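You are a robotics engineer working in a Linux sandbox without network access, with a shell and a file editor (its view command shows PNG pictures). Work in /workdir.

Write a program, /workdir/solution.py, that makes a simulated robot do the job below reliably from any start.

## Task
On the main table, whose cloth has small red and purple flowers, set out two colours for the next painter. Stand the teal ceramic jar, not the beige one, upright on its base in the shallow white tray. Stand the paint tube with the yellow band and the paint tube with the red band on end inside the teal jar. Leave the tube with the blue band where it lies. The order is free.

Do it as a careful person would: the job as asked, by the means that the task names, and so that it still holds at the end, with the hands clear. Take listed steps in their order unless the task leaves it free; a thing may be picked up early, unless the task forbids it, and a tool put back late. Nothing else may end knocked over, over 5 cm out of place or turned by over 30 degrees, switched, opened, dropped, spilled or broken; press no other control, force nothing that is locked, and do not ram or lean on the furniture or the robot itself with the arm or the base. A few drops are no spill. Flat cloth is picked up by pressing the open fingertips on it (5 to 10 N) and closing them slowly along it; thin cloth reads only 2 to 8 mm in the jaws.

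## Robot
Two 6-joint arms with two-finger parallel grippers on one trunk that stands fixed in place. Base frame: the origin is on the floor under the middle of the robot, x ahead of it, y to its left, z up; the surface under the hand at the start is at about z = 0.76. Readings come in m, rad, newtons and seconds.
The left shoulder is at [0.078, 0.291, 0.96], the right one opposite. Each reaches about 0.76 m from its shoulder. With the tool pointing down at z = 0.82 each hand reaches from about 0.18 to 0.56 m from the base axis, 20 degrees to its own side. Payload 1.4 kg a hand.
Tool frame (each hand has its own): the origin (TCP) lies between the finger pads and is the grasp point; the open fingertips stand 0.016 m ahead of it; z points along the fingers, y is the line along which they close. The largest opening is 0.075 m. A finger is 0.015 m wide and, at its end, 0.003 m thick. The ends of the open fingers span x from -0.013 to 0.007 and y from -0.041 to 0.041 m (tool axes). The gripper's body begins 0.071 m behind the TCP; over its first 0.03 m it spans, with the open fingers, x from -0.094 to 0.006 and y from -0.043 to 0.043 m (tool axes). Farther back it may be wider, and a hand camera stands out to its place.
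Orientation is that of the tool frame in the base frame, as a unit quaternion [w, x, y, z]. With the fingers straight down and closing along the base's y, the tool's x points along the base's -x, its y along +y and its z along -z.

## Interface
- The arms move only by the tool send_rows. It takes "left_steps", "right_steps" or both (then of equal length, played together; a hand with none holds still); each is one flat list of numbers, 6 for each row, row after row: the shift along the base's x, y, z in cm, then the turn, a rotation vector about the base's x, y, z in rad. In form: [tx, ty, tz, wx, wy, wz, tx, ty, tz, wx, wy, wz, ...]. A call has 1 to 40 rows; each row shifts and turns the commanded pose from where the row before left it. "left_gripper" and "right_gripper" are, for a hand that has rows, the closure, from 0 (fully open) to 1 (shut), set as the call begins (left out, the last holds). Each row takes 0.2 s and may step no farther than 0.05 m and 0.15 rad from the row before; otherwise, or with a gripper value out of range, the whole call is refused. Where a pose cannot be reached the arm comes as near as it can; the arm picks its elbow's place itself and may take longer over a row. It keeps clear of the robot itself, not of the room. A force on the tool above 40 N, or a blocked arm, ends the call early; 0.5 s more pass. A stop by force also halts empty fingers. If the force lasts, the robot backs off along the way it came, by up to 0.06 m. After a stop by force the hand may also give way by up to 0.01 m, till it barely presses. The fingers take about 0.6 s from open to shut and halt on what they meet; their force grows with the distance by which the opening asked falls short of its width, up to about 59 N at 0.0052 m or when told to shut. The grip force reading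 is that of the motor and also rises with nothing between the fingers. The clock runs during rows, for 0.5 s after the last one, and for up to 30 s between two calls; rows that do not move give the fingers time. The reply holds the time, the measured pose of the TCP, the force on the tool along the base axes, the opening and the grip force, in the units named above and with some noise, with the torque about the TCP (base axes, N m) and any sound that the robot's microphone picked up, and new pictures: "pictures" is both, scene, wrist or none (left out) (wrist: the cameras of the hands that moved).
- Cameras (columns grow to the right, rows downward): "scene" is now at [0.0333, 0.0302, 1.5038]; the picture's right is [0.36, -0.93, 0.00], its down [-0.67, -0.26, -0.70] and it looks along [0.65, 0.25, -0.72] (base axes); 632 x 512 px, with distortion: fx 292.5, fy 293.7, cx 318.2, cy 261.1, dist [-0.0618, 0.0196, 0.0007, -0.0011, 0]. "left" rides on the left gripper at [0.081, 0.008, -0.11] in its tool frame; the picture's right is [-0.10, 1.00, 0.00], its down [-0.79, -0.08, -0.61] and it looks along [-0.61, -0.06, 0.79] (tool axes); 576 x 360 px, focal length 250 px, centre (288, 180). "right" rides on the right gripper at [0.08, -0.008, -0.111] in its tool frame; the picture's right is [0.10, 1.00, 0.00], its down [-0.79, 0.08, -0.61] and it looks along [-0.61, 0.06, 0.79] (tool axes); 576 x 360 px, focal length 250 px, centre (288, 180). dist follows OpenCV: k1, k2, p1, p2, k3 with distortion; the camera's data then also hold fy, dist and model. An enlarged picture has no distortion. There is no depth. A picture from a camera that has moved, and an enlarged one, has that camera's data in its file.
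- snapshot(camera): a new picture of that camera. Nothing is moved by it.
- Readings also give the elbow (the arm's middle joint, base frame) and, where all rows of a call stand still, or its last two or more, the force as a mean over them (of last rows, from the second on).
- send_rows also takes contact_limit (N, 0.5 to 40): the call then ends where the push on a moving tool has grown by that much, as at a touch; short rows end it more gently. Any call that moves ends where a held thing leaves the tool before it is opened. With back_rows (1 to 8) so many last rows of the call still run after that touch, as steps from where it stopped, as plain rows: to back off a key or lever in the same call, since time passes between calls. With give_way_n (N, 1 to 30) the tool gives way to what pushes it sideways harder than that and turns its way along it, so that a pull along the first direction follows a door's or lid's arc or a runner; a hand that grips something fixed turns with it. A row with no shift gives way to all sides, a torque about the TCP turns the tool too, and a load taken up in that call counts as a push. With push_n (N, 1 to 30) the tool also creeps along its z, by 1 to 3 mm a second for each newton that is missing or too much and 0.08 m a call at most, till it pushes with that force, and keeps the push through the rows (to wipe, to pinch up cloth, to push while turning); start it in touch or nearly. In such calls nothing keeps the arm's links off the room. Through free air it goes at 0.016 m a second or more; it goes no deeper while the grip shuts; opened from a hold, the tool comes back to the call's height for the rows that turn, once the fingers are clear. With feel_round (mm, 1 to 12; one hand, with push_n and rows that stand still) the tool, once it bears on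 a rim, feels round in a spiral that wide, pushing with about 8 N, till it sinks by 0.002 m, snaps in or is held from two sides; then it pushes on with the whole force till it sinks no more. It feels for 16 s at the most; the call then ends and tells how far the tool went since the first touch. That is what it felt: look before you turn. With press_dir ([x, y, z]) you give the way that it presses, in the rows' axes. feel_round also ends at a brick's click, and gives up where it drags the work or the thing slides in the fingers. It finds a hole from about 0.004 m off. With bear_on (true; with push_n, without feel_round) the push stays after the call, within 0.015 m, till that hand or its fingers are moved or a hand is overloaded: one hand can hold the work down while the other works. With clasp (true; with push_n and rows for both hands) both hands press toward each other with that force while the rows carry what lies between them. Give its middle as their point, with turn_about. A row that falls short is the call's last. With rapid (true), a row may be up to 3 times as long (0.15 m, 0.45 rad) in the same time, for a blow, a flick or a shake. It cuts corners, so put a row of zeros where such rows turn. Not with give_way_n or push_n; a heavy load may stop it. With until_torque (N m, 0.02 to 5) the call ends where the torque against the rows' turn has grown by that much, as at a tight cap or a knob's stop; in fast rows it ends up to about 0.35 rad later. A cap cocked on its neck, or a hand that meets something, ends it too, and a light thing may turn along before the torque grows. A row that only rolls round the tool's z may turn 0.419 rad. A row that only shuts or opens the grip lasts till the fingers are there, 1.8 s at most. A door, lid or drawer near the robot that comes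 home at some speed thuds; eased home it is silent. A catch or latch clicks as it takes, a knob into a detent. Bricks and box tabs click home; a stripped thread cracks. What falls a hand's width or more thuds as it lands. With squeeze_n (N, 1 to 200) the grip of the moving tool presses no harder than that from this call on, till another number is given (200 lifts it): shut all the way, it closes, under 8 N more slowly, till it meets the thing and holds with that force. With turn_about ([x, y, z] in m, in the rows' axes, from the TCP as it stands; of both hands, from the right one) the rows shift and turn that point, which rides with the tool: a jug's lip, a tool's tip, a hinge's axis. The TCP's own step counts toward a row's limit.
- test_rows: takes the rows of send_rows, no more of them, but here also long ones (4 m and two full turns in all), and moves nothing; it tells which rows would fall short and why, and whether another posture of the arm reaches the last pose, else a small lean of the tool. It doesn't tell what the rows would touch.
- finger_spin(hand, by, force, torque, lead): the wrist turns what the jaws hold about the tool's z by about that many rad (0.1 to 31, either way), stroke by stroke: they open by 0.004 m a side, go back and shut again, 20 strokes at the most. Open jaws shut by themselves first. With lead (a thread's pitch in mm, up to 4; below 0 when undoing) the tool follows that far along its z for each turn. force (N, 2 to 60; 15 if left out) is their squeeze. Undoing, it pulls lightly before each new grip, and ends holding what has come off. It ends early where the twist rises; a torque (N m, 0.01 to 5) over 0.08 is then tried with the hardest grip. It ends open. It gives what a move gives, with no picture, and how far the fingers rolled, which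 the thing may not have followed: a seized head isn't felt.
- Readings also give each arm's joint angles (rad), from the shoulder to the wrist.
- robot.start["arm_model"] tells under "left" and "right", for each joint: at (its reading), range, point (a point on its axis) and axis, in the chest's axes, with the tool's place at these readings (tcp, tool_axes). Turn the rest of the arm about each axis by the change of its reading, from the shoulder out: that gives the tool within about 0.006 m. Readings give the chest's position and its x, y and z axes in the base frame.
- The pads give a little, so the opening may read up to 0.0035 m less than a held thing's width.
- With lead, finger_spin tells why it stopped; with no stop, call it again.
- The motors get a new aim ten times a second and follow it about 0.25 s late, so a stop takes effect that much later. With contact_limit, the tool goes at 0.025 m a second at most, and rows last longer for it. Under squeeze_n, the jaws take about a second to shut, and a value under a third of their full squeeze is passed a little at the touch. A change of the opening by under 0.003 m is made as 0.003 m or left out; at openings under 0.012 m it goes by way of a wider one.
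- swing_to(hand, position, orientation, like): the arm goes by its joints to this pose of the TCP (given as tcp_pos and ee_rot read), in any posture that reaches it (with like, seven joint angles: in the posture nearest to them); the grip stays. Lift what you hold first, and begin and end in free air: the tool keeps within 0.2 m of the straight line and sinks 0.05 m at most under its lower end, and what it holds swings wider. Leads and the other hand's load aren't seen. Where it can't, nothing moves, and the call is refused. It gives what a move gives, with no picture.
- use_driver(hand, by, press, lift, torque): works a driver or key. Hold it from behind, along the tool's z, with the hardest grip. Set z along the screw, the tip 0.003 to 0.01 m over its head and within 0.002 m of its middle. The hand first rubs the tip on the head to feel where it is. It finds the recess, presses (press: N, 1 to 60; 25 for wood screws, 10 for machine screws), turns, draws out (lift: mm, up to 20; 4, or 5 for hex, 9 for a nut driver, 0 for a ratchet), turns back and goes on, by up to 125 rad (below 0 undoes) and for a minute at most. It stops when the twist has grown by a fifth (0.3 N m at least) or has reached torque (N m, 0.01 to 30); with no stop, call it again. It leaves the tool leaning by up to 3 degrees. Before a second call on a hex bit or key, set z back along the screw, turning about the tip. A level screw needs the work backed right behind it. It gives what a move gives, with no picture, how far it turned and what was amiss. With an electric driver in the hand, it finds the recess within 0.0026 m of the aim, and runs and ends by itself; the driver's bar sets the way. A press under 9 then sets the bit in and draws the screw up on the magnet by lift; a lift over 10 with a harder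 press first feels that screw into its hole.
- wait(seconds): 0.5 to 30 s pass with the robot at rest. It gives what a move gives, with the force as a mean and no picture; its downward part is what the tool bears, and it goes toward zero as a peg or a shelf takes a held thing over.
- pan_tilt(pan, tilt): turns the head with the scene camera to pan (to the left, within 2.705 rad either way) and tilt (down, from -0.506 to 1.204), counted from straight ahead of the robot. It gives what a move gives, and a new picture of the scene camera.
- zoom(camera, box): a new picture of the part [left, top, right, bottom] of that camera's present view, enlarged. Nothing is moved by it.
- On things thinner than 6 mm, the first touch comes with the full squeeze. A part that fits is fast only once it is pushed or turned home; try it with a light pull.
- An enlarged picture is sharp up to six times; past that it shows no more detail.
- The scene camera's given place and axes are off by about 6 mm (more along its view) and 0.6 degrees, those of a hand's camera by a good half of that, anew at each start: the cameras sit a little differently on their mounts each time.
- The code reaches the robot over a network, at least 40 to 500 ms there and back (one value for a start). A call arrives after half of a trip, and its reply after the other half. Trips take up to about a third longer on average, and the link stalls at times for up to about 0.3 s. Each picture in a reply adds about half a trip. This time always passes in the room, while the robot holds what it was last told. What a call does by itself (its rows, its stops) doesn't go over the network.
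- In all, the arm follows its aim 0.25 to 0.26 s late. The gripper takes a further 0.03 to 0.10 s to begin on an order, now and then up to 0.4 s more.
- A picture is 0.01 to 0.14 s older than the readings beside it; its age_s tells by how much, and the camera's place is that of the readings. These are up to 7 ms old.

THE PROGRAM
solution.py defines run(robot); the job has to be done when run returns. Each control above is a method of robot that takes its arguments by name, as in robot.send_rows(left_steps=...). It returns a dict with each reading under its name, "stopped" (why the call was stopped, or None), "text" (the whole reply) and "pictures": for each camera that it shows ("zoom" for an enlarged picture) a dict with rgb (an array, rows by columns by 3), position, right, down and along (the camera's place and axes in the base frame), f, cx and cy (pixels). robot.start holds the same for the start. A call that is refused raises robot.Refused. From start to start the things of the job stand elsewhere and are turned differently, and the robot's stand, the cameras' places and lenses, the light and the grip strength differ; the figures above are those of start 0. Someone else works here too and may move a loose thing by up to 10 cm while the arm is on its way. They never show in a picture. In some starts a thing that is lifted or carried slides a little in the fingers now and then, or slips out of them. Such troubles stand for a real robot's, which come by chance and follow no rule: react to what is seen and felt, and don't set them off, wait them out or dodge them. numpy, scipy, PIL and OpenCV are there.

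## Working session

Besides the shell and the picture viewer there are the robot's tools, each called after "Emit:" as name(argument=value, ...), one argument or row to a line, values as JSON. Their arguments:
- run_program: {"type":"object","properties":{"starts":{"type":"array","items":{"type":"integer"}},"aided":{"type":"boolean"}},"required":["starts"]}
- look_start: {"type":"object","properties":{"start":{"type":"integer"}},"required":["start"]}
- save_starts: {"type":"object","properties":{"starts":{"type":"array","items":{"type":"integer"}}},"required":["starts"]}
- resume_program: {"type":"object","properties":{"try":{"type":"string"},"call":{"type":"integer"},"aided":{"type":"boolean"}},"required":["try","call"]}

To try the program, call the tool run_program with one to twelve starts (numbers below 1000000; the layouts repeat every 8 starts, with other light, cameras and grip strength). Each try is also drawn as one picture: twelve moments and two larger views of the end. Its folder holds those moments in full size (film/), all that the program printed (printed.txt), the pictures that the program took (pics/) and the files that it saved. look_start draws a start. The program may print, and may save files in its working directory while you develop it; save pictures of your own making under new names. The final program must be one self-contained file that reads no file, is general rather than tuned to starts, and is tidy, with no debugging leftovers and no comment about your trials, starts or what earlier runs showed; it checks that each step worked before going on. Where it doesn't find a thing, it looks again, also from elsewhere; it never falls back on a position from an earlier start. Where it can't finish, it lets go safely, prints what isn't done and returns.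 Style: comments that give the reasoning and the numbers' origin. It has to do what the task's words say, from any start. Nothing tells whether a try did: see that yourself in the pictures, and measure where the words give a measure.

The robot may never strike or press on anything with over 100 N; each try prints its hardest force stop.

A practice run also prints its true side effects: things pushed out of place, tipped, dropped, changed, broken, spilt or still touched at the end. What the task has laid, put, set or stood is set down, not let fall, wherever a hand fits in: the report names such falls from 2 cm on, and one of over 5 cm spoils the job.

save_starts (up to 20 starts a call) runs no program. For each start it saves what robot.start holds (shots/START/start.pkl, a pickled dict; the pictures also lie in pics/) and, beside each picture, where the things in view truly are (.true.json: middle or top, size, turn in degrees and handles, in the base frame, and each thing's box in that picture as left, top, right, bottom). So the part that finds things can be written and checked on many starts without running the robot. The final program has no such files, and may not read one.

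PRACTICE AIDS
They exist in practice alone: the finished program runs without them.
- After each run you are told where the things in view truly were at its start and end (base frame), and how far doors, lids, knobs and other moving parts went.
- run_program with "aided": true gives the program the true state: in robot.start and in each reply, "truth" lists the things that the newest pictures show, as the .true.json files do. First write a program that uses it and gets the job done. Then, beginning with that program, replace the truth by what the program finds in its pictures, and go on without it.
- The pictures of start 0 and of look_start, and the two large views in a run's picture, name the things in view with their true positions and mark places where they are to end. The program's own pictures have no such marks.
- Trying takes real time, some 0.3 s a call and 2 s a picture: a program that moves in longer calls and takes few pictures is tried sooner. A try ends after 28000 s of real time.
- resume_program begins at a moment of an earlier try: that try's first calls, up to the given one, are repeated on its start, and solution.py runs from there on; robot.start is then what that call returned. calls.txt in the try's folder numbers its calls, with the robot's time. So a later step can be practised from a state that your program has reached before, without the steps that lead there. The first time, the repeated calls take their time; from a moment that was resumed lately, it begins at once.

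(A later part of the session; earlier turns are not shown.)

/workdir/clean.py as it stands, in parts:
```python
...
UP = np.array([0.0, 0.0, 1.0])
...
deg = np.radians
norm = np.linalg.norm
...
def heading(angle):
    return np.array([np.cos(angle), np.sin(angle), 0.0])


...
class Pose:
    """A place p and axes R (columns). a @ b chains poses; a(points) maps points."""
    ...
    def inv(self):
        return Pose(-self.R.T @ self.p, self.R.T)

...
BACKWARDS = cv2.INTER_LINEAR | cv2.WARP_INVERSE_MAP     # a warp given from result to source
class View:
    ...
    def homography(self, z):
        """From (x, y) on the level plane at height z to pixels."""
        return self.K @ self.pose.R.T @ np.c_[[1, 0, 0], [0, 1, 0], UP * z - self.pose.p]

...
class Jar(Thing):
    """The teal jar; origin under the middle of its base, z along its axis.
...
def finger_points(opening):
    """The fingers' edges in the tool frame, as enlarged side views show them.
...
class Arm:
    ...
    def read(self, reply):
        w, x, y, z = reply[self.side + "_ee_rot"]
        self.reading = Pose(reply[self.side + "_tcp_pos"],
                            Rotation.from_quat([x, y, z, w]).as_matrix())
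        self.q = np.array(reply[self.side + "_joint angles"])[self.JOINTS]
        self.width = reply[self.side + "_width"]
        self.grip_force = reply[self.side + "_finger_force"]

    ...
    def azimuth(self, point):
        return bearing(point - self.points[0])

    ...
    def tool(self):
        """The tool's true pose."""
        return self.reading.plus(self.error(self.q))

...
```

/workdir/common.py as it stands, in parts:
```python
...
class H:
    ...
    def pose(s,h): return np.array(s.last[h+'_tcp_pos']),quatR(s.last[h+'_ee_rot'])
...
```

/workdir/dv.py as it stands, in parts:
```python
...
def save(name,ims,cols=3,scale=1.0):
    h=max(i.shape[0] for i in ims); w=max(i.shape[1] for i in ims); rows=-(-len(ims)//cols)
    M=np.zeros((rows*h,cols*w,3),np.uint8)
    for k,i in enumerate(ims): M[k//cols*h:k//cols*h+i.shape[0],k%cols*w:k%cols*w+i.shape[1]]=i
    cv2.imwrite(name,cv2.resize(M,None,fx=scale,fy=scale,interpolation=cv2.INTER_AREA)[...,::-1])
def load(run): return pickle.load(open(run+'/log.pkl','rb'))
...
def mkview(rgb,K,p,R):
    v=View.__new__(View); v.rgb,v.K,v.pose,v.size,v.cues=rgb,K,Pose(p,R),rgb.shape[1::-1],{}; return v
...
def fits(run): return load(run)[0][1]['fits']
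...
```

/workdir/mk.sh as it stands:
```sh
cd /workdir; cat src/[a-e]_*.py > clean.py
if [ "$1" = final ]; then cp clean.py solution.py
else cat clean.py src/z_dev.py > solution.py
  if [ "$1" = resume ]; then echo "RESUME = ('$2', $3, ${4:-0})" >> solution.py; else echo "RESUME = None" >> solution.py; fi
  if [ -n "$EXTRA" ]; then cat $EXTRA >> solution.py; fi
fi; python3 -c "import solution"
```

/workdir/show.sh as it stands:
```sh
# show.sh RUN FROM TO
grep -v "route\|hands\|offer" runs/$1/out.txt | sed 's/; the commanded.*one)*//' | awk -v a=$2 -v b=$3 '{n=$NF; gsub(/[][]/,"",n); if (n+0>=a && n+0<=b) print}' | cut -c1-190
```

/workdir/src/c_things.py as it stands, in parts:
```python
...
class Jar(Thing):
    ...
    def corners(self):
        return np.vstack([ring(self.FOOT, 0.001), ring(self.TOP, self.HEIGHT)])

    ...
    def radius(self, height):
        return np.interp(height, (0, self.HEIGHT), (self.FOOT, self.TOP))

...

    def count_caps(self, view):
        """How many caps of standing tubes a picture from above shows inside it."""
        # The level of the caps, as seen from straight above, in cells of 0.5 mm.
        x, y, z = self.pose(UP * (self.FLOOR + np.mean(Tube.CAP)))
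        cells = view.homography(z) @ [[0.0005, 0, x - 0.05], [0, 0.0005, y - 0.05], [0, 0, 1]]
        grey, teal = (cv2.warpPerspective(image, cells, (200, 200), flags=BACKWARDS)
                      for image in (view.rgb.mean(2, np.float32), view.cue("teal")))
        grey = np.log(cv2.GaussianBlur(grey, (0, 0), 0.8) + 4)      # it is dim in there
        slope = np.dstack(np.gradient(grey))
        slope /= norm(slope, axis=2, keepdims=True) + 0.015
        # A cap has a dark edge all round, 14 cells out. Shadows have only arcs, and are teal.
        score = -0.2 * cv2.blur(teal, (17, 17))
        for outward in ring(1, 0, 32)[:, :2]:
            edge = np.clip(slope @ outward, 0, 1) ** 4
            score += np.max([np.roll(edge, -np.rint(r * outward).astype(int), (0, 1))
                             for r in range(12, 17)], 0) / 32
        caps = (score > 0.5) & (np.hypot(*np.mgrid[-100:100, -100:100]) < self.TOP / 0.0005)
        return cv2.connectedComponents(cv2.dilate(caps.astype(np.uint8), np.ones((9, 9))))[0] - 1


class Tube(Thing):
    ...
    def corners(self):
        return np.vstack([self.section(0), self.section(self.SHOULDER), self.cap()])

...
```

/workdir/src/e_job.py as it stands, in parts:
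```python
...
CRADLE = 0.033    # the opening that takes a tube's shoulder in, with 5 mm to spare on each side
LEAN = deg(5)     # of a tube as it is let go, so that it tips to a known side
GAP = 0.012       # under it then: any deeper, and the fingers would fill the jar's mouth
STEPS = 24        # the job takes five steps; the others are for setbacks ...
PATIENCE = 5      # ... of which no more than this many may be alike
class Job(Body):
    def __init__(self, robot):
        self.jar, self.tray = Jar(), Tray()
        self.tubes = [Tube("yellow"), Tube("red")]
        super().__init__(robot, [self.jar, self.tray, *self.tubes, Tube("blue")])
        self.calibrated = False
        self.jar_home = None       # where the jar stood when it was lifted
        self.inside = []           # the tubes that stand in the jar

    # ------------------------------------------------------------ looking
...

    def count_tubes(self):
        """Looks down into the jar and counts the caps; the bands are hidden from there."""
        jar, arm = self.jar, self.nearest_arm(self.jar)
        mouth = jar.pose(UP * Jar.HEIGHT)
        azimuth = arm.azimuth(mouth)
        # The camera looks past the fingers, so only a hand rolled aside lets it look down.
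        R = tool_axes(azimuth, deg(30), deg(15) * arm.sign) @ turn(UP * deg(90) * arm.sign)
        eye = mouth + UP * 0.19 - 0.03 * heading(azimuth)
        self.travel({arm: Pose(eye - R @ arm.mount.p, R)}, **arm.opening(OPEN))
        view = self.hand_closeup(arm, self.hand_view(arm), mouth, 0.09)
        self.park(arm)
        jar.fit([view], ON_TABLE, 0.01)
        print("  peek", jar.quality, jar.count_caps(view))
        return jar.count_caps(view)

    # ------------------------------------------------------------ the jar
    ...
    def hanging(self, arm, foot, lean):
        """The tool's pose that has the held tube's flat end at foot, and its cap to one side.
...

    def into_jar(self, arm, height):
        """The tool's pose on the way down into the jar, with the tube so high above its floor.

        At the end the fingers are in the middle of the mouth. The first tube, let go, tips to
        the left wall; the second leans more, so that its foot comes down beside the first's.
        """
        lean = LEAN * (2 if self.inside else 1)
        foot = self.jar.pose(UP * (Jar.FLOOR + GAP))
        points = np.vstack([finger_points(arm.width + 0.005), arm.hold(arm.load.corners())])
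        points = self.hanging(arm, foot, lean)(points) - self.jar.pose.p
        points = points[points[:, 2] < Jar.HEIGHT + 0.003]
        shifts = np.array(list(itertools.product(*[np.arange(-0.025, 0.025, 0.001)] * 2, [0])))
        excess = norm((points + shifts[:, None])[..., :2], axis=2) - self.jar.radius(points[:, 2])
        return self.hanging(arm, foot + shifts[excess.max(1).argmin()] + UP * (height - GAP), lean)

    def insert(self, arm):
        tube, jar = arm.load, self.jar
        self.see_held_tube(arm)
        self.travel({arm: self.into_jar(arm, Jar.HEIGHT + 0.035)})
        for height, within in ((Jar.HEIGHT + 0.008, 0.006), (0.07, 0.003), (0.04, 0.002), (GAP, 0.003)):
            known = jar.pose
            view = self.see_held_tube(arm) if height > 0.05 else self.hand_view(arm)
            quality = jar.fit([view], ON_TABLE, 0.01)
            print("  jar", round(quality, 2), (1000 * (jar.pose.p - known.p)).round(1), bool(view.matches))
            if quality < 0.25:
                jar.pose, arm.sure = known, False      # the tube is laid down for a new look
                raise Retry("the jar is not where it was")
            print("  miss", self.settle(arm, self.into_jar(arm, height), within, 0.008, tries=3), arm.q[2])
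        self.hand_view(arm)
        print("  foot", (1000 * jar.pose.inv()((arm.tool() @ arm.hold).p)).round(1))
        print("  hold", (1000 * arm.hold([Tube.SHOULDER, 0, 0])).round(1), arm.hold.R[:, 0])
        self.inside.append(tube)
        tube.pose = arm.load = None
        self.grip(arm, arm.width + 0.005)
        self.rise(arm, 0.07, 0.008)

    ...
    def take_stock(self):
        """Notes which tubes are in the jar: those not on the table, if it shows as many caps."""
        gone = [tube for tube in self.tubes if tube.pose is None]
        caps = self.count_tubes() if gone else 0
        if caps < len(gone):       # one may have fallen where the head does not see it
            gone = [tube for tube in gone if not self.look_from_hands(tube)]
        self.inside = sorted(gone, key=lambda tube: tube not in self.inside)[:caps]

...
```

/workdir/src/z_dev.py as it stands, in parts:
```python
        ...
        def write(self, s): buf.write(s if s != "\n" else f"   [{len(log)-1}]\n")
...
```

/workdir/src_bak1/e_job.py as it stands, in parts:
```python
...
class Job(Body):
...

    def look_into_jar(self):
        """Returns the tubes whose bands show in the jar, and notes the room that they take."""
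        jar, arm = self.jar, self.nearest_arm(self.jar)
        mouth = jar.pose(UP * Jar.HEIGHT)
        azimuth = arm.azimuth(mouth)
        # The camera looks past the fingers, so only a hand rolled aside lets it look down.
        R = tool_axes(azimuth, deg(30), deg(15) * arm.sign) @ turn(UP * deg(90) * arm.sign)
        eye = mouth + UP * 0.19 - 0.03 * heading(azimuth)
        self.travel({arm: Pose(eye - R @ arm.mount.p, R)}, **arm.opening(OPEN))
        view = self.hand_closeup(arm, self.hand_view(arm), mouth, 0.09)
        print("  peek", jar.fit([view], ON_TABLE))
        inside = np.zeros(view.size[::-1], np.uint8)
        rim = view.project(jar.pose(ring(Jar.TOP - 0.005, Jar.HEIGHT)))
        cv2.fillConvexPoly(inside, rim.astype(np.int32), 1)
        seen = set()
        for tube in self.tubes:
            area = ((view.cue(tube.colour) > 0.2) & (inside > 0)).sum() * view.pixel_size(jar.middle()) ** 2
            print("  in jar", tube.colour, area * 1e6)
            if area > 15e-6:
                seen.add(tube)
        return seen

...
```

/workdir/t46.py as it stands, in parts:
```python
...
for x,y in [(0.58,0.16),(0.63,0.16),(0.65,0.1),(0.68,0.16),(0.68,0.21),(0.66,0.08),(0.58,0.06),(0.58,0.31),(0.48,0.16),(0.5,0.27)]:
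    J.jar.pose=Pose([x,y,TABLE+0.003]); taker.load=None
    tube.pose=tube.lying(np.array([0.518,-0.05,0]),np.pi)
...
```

View /workdir/m.png

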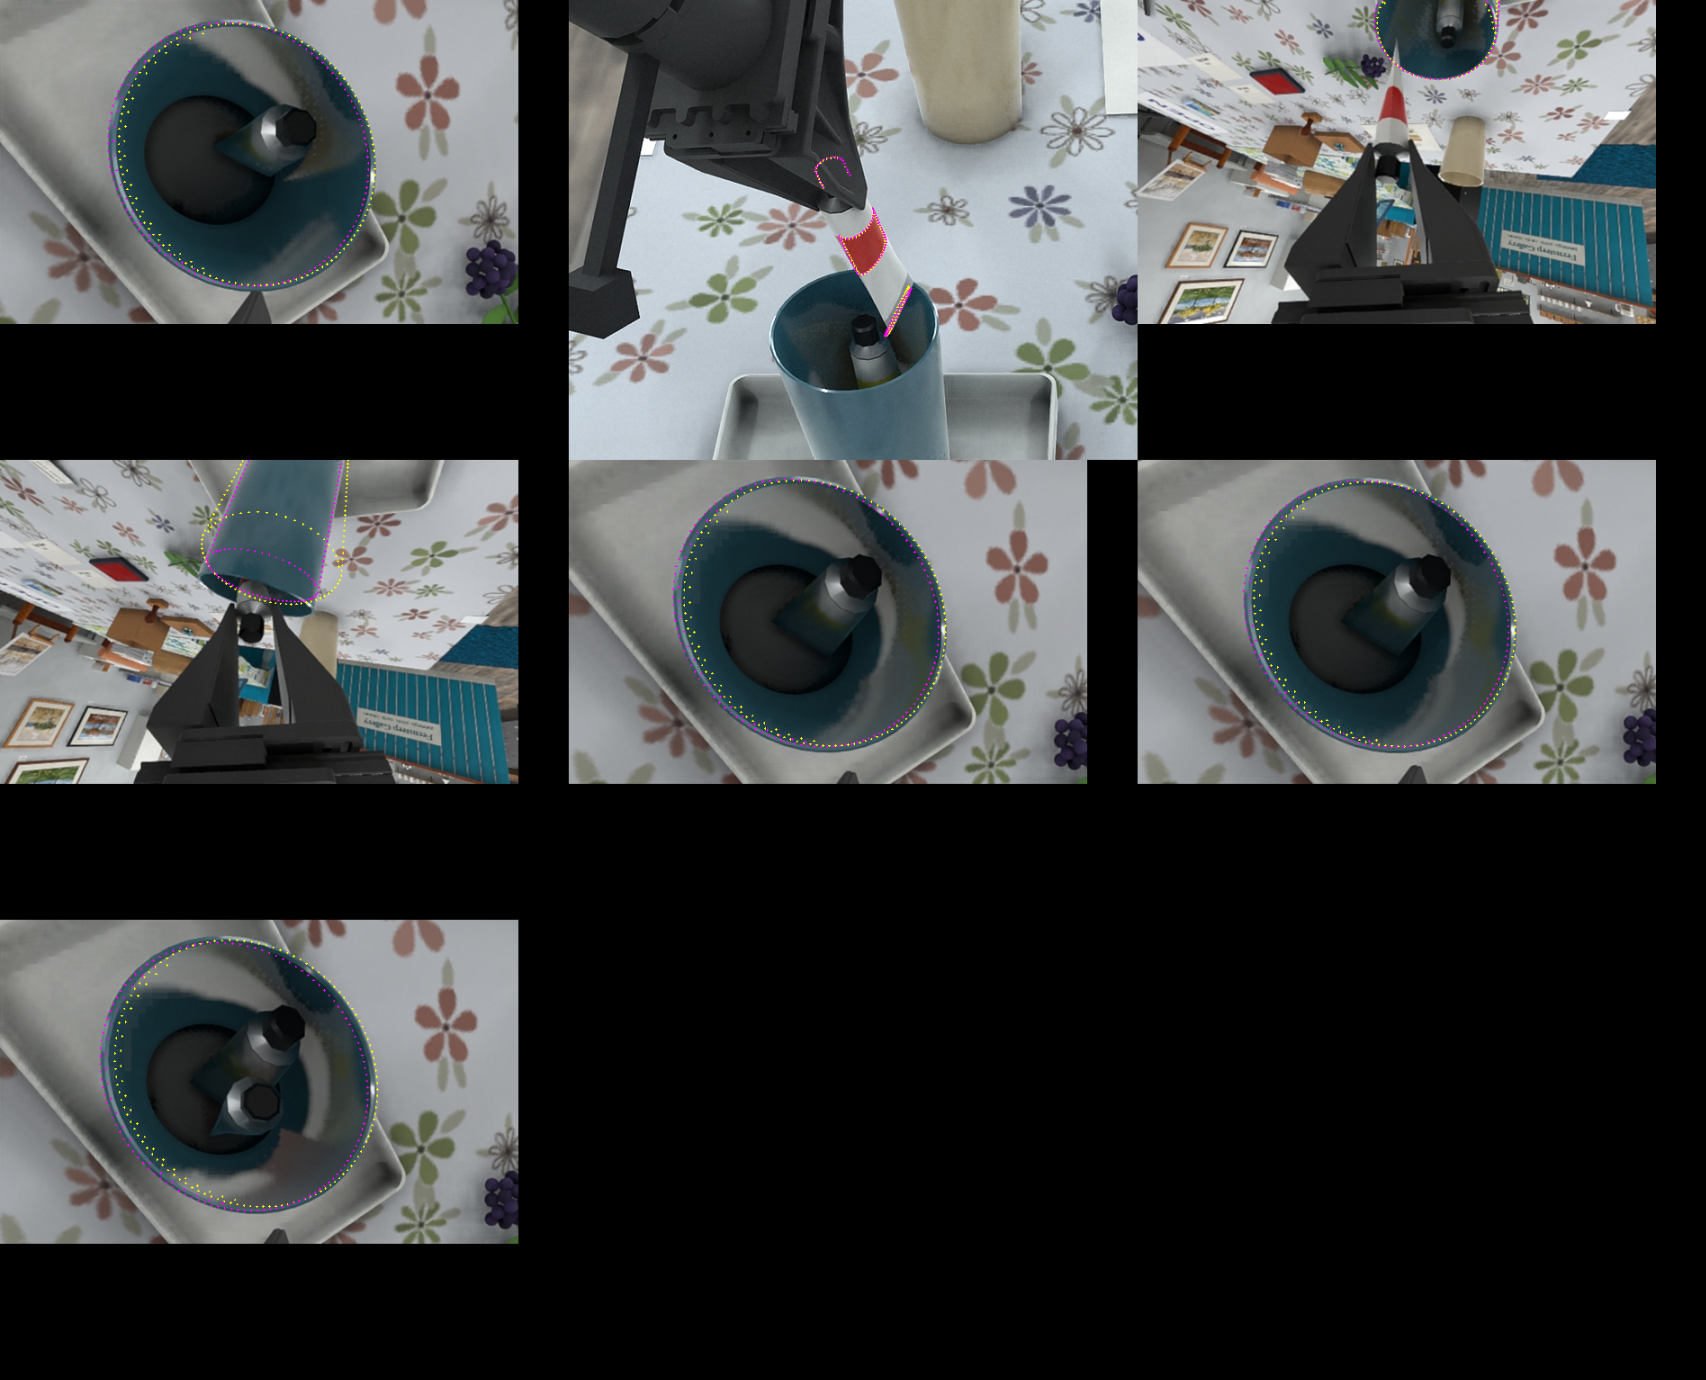

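```bash
cd /workdir; cat > t50.py <<'E'
from dv import *
import sys
def top(view,jar,z,cell=0.00025,n=400):
    c = jar.pose(UP*z)
    cells=np.array([[0,-cell,c[0]+cell*n/2],[-cell,0,c[1]+cell*n/2],[0,0,1]])
    im=cv2.warpPerspective(view.rgb, view.homography(c[2])@cells,(n,n),flags=BACKWARDS)
    im=((im/255)**0.5*255).astype(np.uint8)
    for k in range(-4,5):
        for j in range(-4,5): cv2.circle(im,(n//2+int(k*0.01/cell),n//2+int(j*0.01/cell)),2 if k or j else 4,(255,0,255),-1)
    return im
ims=[]
for r in sys.argv[1:]:
    for f in fits('runs/'+r):
        if f['by']=='count_tubes':
            v=mkview(*f['views'][0]); j=Jar(); j.pose=Pose(*f['after'])
            ims+= [top(v,j,0.005),top(v,j,0.1)]
save('m.png',ims,4,1.0)
E
python3 t50.py 078_start27 078_start28 078_start23
```

```text
(no output)
```

View /workdir/m.png

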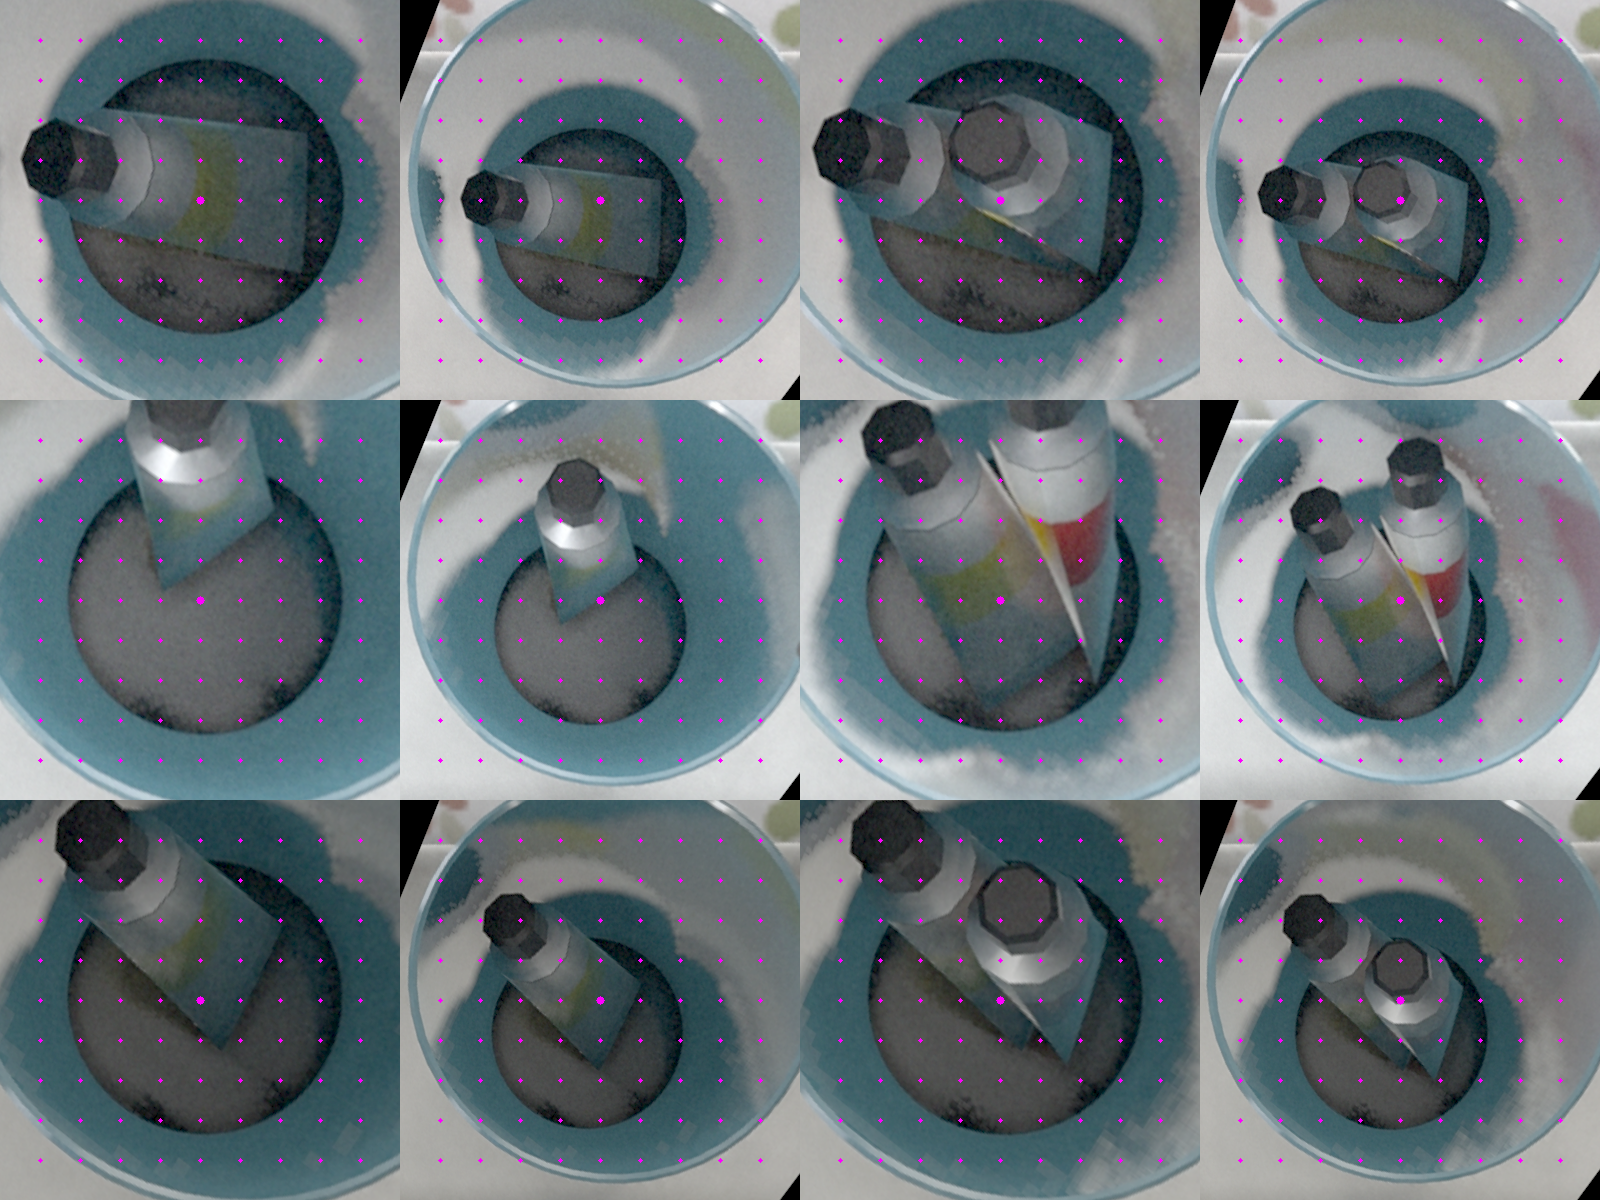

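```bash
cd /workdir; cat > t51.py <<'E'
from dv import *
import sys,re,glob
exec(open('t50.py').read().split('ims=[]')[0])
ims=[]; which=int(sys.argv[1])
for r in sum([sorted(glob.glob('runs/'+a)) for a in sys.argv[2:]],[]):
    T=open(r+'/out.txt').read().split('\n')
    rel=[(T[i-1],T[i]) for i in range(len(T)) if T[i].startswith('  hold')]
    if len(rel)<=which: continue
    a,b=rel[which]; call=int(re.findall(r'\[(\d+)\]$',a)[0]); foot=np.array(re.findall(r'-?\d+\.\d*',a),float)
    f=next((f for f in fits(r) if f['by']=='count_tubes' and f['call']>call),None)
    if not f: continue
    v=mkview(*f['views'][0]); j=Jar(); j.pose=Pose(*f['after'])
    im=top(v,j,0.005,0.00035,286); foot=j.pose.R@foot if 0 else foot
    J=[g for g in fits(r) if g['by']=='insert' and g['call']<=call][-1]; foot=J['after'][1]@foot
    cv2.circle(im,(int(143-foot[1]/0.35),int(143-foot[0]/0.35)),5,(255,255,0),-1)
    cv2.putText(im,r[5:]+' %.0f'%foot[2],(2,14),0,0.5,(255,0,0),1); ims.append(im)
save('m.png',ims,5,1.0)
E
python3 t51.py 0 '077*' '078*'
```

```text
(no output)
```

View /workdir/m.png

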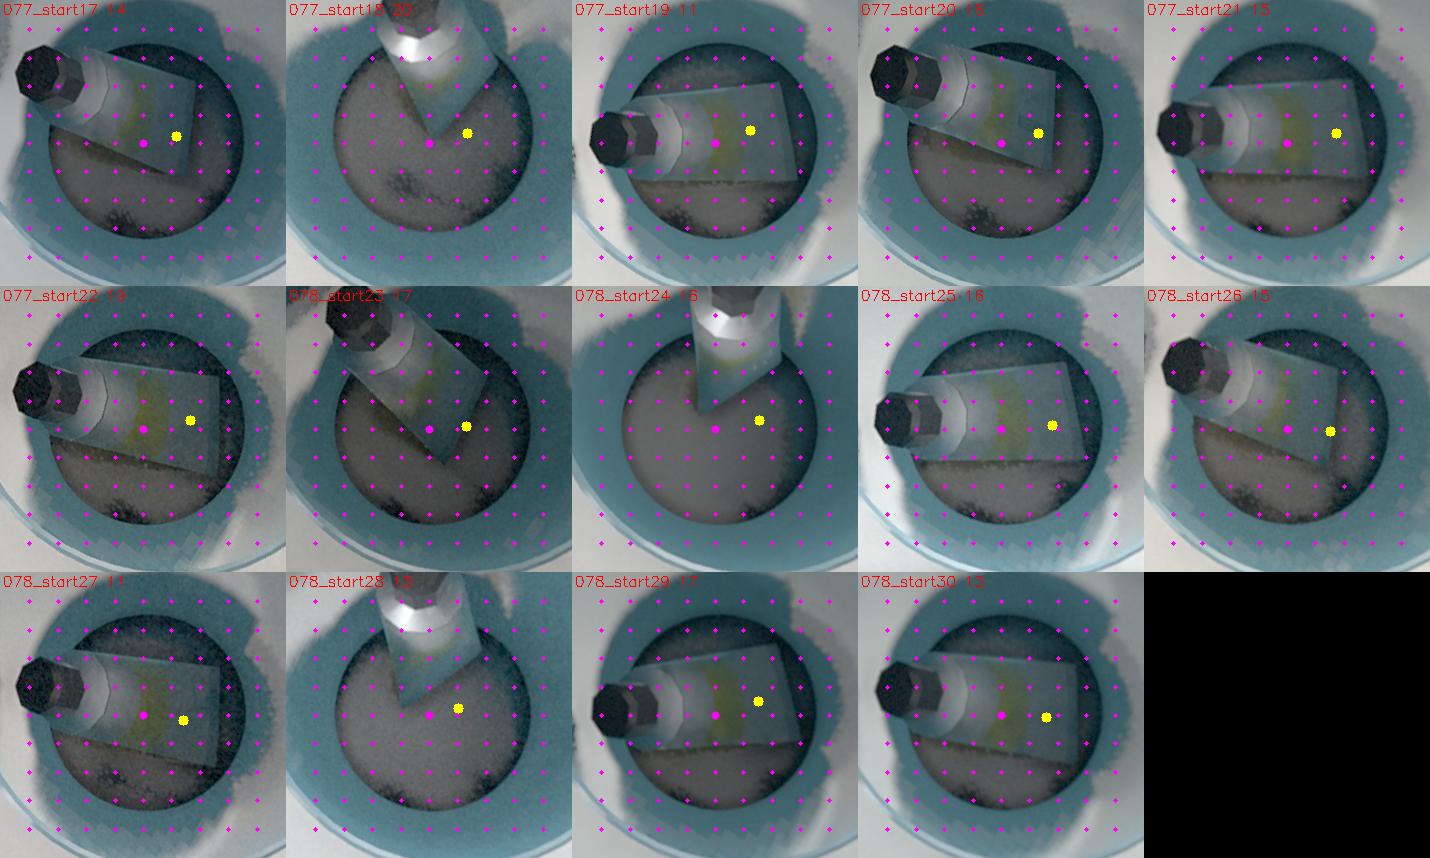

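```bash
cd /workdir; python3 t51.py 1 '077*' '078*'; grep -h -A1 "^  foot.*\]   \[" runs/07[78]*/out.txt | grep -B1 "  hold" | grep -v "^--" | paste - - | cut -c1-110
```

```text
  foot [  4.2 -11.3  13.7]   [188]	  hold [-1.9 -1.1  6.4] [-0.4314  0.034  -0.9015]   [188]
  foot [ 17.7 -18.6  18.4]   [273]	  hold [-1.7 -1.4  7.3] [-0.4565 -0.0462 -0.8885]   [273]
  foot [13.5  3.9 19.9]   [250]	  hold [-1.5 -1.3  8.8] [-0.4376 -0.0147 -0.899 ]   [250]
  foot [-11.7 -18.7  17.5]   [352]	  hold [-0.4 -1.1  8.6] [-0.4186 -0.0092 -0.9081]   [352]
  foot [  4.2 -12.6  11. ]   [120]	  hold [-3.3 -0.8  4.9] [-0.4514 -0.0395 -0.8914]   [120]
  foot [  3.3 -27.3  20. ]   [231]	  hold [-1.  -0.9  7.3] [-0.4682 -0.0464 -0.8824]   [231]
  foot [ -2.3 -13.3  16.3]   [366]	  hold [-2.2 -1.7  8.3] [-0.4612  0.0092 -0.8872]   [366]
  foot [-18.4 -15.9  13.6]   [501]	  hold [-0.6 -3.  11.5] [-0.4753 -0.0689 -0.8771]   [501]
  foot [ -0.3 -17.5  14.9]   [147]	  hold [-1.7 -0.8 10.4] [-0.4522 -0.0662 -0.8894]   [147]
  foot [  8.6 -26.4  16.3]   [228]	  hold [-1.2 -0.7  8.3] [-0.4529 -0.0875 -0.8873]   [228]
  foot [13.6 -9.8 18.5]   [148]	  hold [-0.  -0.8  7.6] [-0.4416 -0.0579 -0.8954]   [148]
  foot [24.9  3.4 20.2]   [244]	  hold [-1.6 -1.5  4.5] [-0.4548 -0.0076 -0.8905]   [244]
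  foot [12.3 -4.2 16.8]   [148]	  hold [-1.1 -0.7  9.7] [-0.4432  0.0082 -0.8964]   [148]
  foot [ 19.9 -11.1  14.4]   [236]	  hold [-0.8 -0.9  7.8] [-0.4598  0.0061 -0.888 ]   [236]
  foot [  9.4 -13.   16. ]   [154]	  hold [-3.1 -0.8 10.7] [-0.421  -0.0384 -0.9063]   [154]
  foot [-20.7 -15.3  18.6]   [380]	  hold [-2.4 -1.2  8.5] [-0.4622 -0.1184 -0.8788]   [380]
  foot [17.4 -5.4 15.5]   [170]	  hold [ 0.5 -1.1  7.7] [-0.438  -0.0778 -0.8956]   [170]
  foot [24.1 11.9 17.9]   [274]	  hold [ 0.4 -1.1  8.5] [-0.4601 -0.1202 -0.8797]   [274]
  foot [ -0.7 -15.1  15.5]   [166]	  hold [ 1.2 -0.8 10.1] [-0.4436 -0.1069 -0.8898]   [166]
  foot [ 11.3 -22.2  15.9]   [271]	  hold [-1.4 -0.9  4.9] [-0.4566 -0.0801 -0.8861]   [271]
  foot [  3.2 -14.   10.7]   [139]	  hold [-1.9 -1.1  5.8] [-0.4335 -0.0144 -0.9011]   [139]
  foot [ 16.9 -15.   23.6]   [235]	  hold [-2.3 -1.3  7.4] [-0.4615  0.0184 -0.887 ]   [235]
  foot [ 6.4 -8.6 13.2]   [150]	  hold [-2.2 -0.6  8.2] [-0.4466  0.0349 -0.8941]   [150]
  foot [ 11.2 -23.5  21.1]   [259]	  hold [-4.  -0.8  6.1] [-0.4579  0.0065 -0.889 ]   [259]
  foot [ -7.7 -13.9  17. ]   [155]	  hold [-1.3 -1.2  5.5] [-0.4503 -0.0249 -0.8926]   [155]
  foot [-10.8 -24.5  15.8]   [246]	  hold [-3.7 -1.4  6.9] [-0.4351 -0.0305 -0.8999]   [246]
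  foot [ -7.1 -14.3  12.9]   [148]	  hold [ 0.1 -1.2 11.4] [-0.4777 -0.0795 -0.8749]   [148]
  foot [-12.2 -23.7  20.3]   [245]	  hold [-2.3 -1.4  7.6] [-0.4689 -0.0329 -0.8826]   [245]
```

View /workdir/m.png

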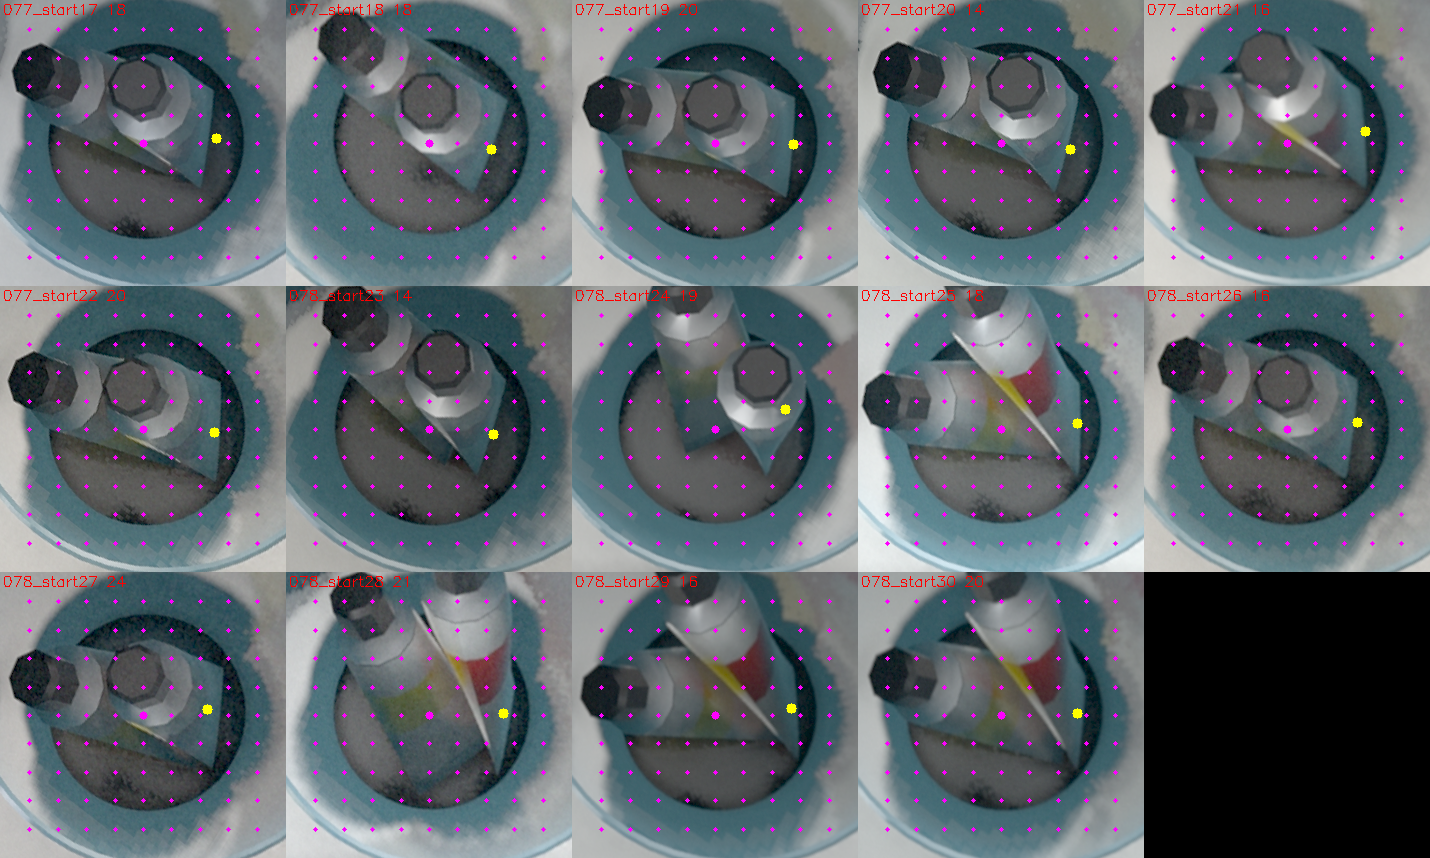

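```bash
cd /workdir; python3 - <<'E'
p='src/c_things.py'; s=open(p).read()
def sub(a,b):
    global s
    assert s.count(a)==1,(s.count(a),a)
    s=s.replace(a,b)
sub('''    def count_caps(self, view):
        """How many caps of standing tubes a picture from above shows inside it."""
''','''    def caps(self, view):
        """Where a picture from above shows the caps of tubes that stand inside it."""
''')
sub('''        return cv2.connectedComponents(cv2.dilate(caps.astype(np.uint8), np.ones((9, 9))))[0] - 1
''','''        caps = cv2.connectedComponentsWithStats(cv2.dilate(caps.astype(np.uint8), np.ones((9, 9))))[3]
        return [np.array([x, y, z]) + np.r_[cell - 100, 0] * 0.0005 for cell in caps[1:]]
''')
open(p,'w').write(s)
p='src/e_job.py'; s=open(p).read()
sub('''LEAN = deg(5)     # of a tube as it is let go, so that it tips to a known side
GAP = 0.012       # under it then: any deeper, and the fingers would fill the jar's mouth
''','''GAP = 0.012       # under a tube as it is let go: any deeper, the fingers would fill the jar's mouth
''')
sub('''        self.inside = []           # the tubes that stand in the jar
''','''        self.inside = []           # the tubes that stand in the jar ...
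        self.caps = []             # ... and where their caps are
''')
sub('''    def count_tubes(self):
        """Looks down into the jar and counts the caps; the bands are hidden from there."""
''','''    def look_into_jar(self):
        """Looks down into the jar for the tubes' caps; their bands may be hidden from there."""
''')
sub('''        print("  peek", jar.quality, jar.count_caps(view))
        return jar.count_caps(view)
''','''        print("  peek", round(jar.quality, 2), [(1000 * (c - jar.pose.p)[:2]).round() for c in jar.caps(view)])
        return jar.caps(view)
''')
sub('''        caps = self.count_tubes() if gone else 0
        if caps < len(gone):       # one may have fallen where the head does not see it
''','''        self.caps = self.look_into_jar() if gone else []
        if len(self.caps) < len(gone):       # one may have fallen where the head does not see it
''')
sub("not in self.inside)[:caps]","not in self.inside)[:len(self.caps)]")
a=s.index("    def into_jar(self"); b=s.index("    def insert(self")
s=s[:a]+'''    def into_jar(self, arm, height):
        """The tool's pose on the way down into the jar, with the tube so high above its floor.

        The first tube's foot comes down near the middle, so that it leans little on whichever
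        wall it tips to. The second's passes halfway between that foot and the other wall.
        The tube leans as it must for the fingers to end in the middle of the mouth.
        """
        jar, left = self.jar, heading(arm.azimuth(self.jar.pose.p) + np.pi / 2)
        aside = -np.copysign(0.016, (self.caps[0] - jar.pose.p) @ left) if self.caps else -0.004
        foot = jar.pose(UP * (Jar.FLOOR + GAP))
        hand = np.vstack([finger_points(arm.width + 0.005), arm.hold(arm.load.corners())])
        shifts = np.array(list(itertools.product(*[np.arange(-0.025, 0.025, 0.001)] * 2, [0])))
        lean, shift = 0.0, np.zeros(3)
        for _ in range(3):
            lean += (shift @ left - aside) / Jar.HEIGHT
            points = self.hanging(arm, foot, lean)(hand) - jar.pose.p
            points = points[points[:, 2] < Jar.HEIGHT + 0.003]
            excess = norm((points + shifts[:, None])[..., :2], axis=2) - jar.radius(points[:, 2])
            shift = shifts[excess.max(1).argmin()]
        print("  aim", np.degrees(lean).round(1), (1000 * shift).round(), round(1000 * excess.max(1).min() + 3, 1))
        return self.hanging(arm, foot + shift + UP * (height - GAP), lean)

'''+s[b:]
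sub('''        print("  foot", (1000 * jar.pose.inv()((arm.tool() @ arm.hold).p)).round(1))
''','''        print("  foot", (1000 * ((arm.tool() @ arm.hold).p - jar.pose.p)).round(1))
''')
open(p,'w').write(s)
E
sed -i "s/f\['by'\]=='count_tubes'/f['by'] in('count_tubes','look_into_jar')/; s/foot=J\['after'\]\[1\]@foot/pass/" t51.py t50.py; bash mk.sh; sed -i 's/J.jar.pose=Pose(\[x,y,TABLE+0.003\])/J.caps=[np.array([x,y-0.03,0])]; &/' t46.py; python3 t46.py | uniq | head -20
```

```text
  aim -8.8 [ 9. 14.  0.] -3.8
0.58 0.16 D 0.539 rake 25 [(13, -1000), (11, -1000), (9, -9), (9, -8), (9, -4)] peek True
  aim -8.7 [14. 13.  0.] -1.7
0.63 0.16 D 0.587 rake 31 [(15, -1000), (13, -1000), (10, -5), (10, -3), (9, 1)] peek False
  aim -7.9 [21.  9.  0.] 3.7
0.65 0.1 D 0.623 rake 39 [(14, -1000), (13, -1000), (10, 0), (9, 2), (8, 7)] peek False
  aim -8.8 [21. 12.  0.] 4.9
0.68 0.16 D 0.636 rake 41 [(16, -1000), (15, -1000), (11, 2), (10, 3), (10, 15)] peek False
  aim -7.5 [18. 14.  0.] 3.3
0.68 0.21 D 0.627 rake 39 [(14, -1000), (12, -1000), (10, 0), (9, 2), (9, 10)] peek False
  aim -7.1 [22.  6.  0.] 4.9
0.66 0.08 D 0.639 rake 43 [(14, -1000), (12, -1000), (9, 1), (8, 3), (7, 12)] peek False
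  aim -8.9 [15. 11.  0.] -2.7
0.58 0.06 D 0.573 rake 27 [(16, -1000), (13, -1000), (11, -6), (10, -4), (9, 0)] peek False
  aim -8.8 [ 5. 16.  0.] -3.8
0.58 0.31 D 0.52 rake 25 [(11, -1000), (10, -1000), (9, -9), (9, -7), (9, -4)] peek True
  aim -8.8 [10. 13.  0.] -3.7
0.48 0.16 D 0.443 rake 25 [(9, -1000), (9, -1000), (9, -9), (9, -7), (9, -3)] peek True
  aim -8.9 [ 6. 16.  0.] -3.5
0.5 0.27 D 0.441 rake 25 [(9, -1000), (9, -1000), (9, -9), (9, -7), (9, -4)] peek True
```

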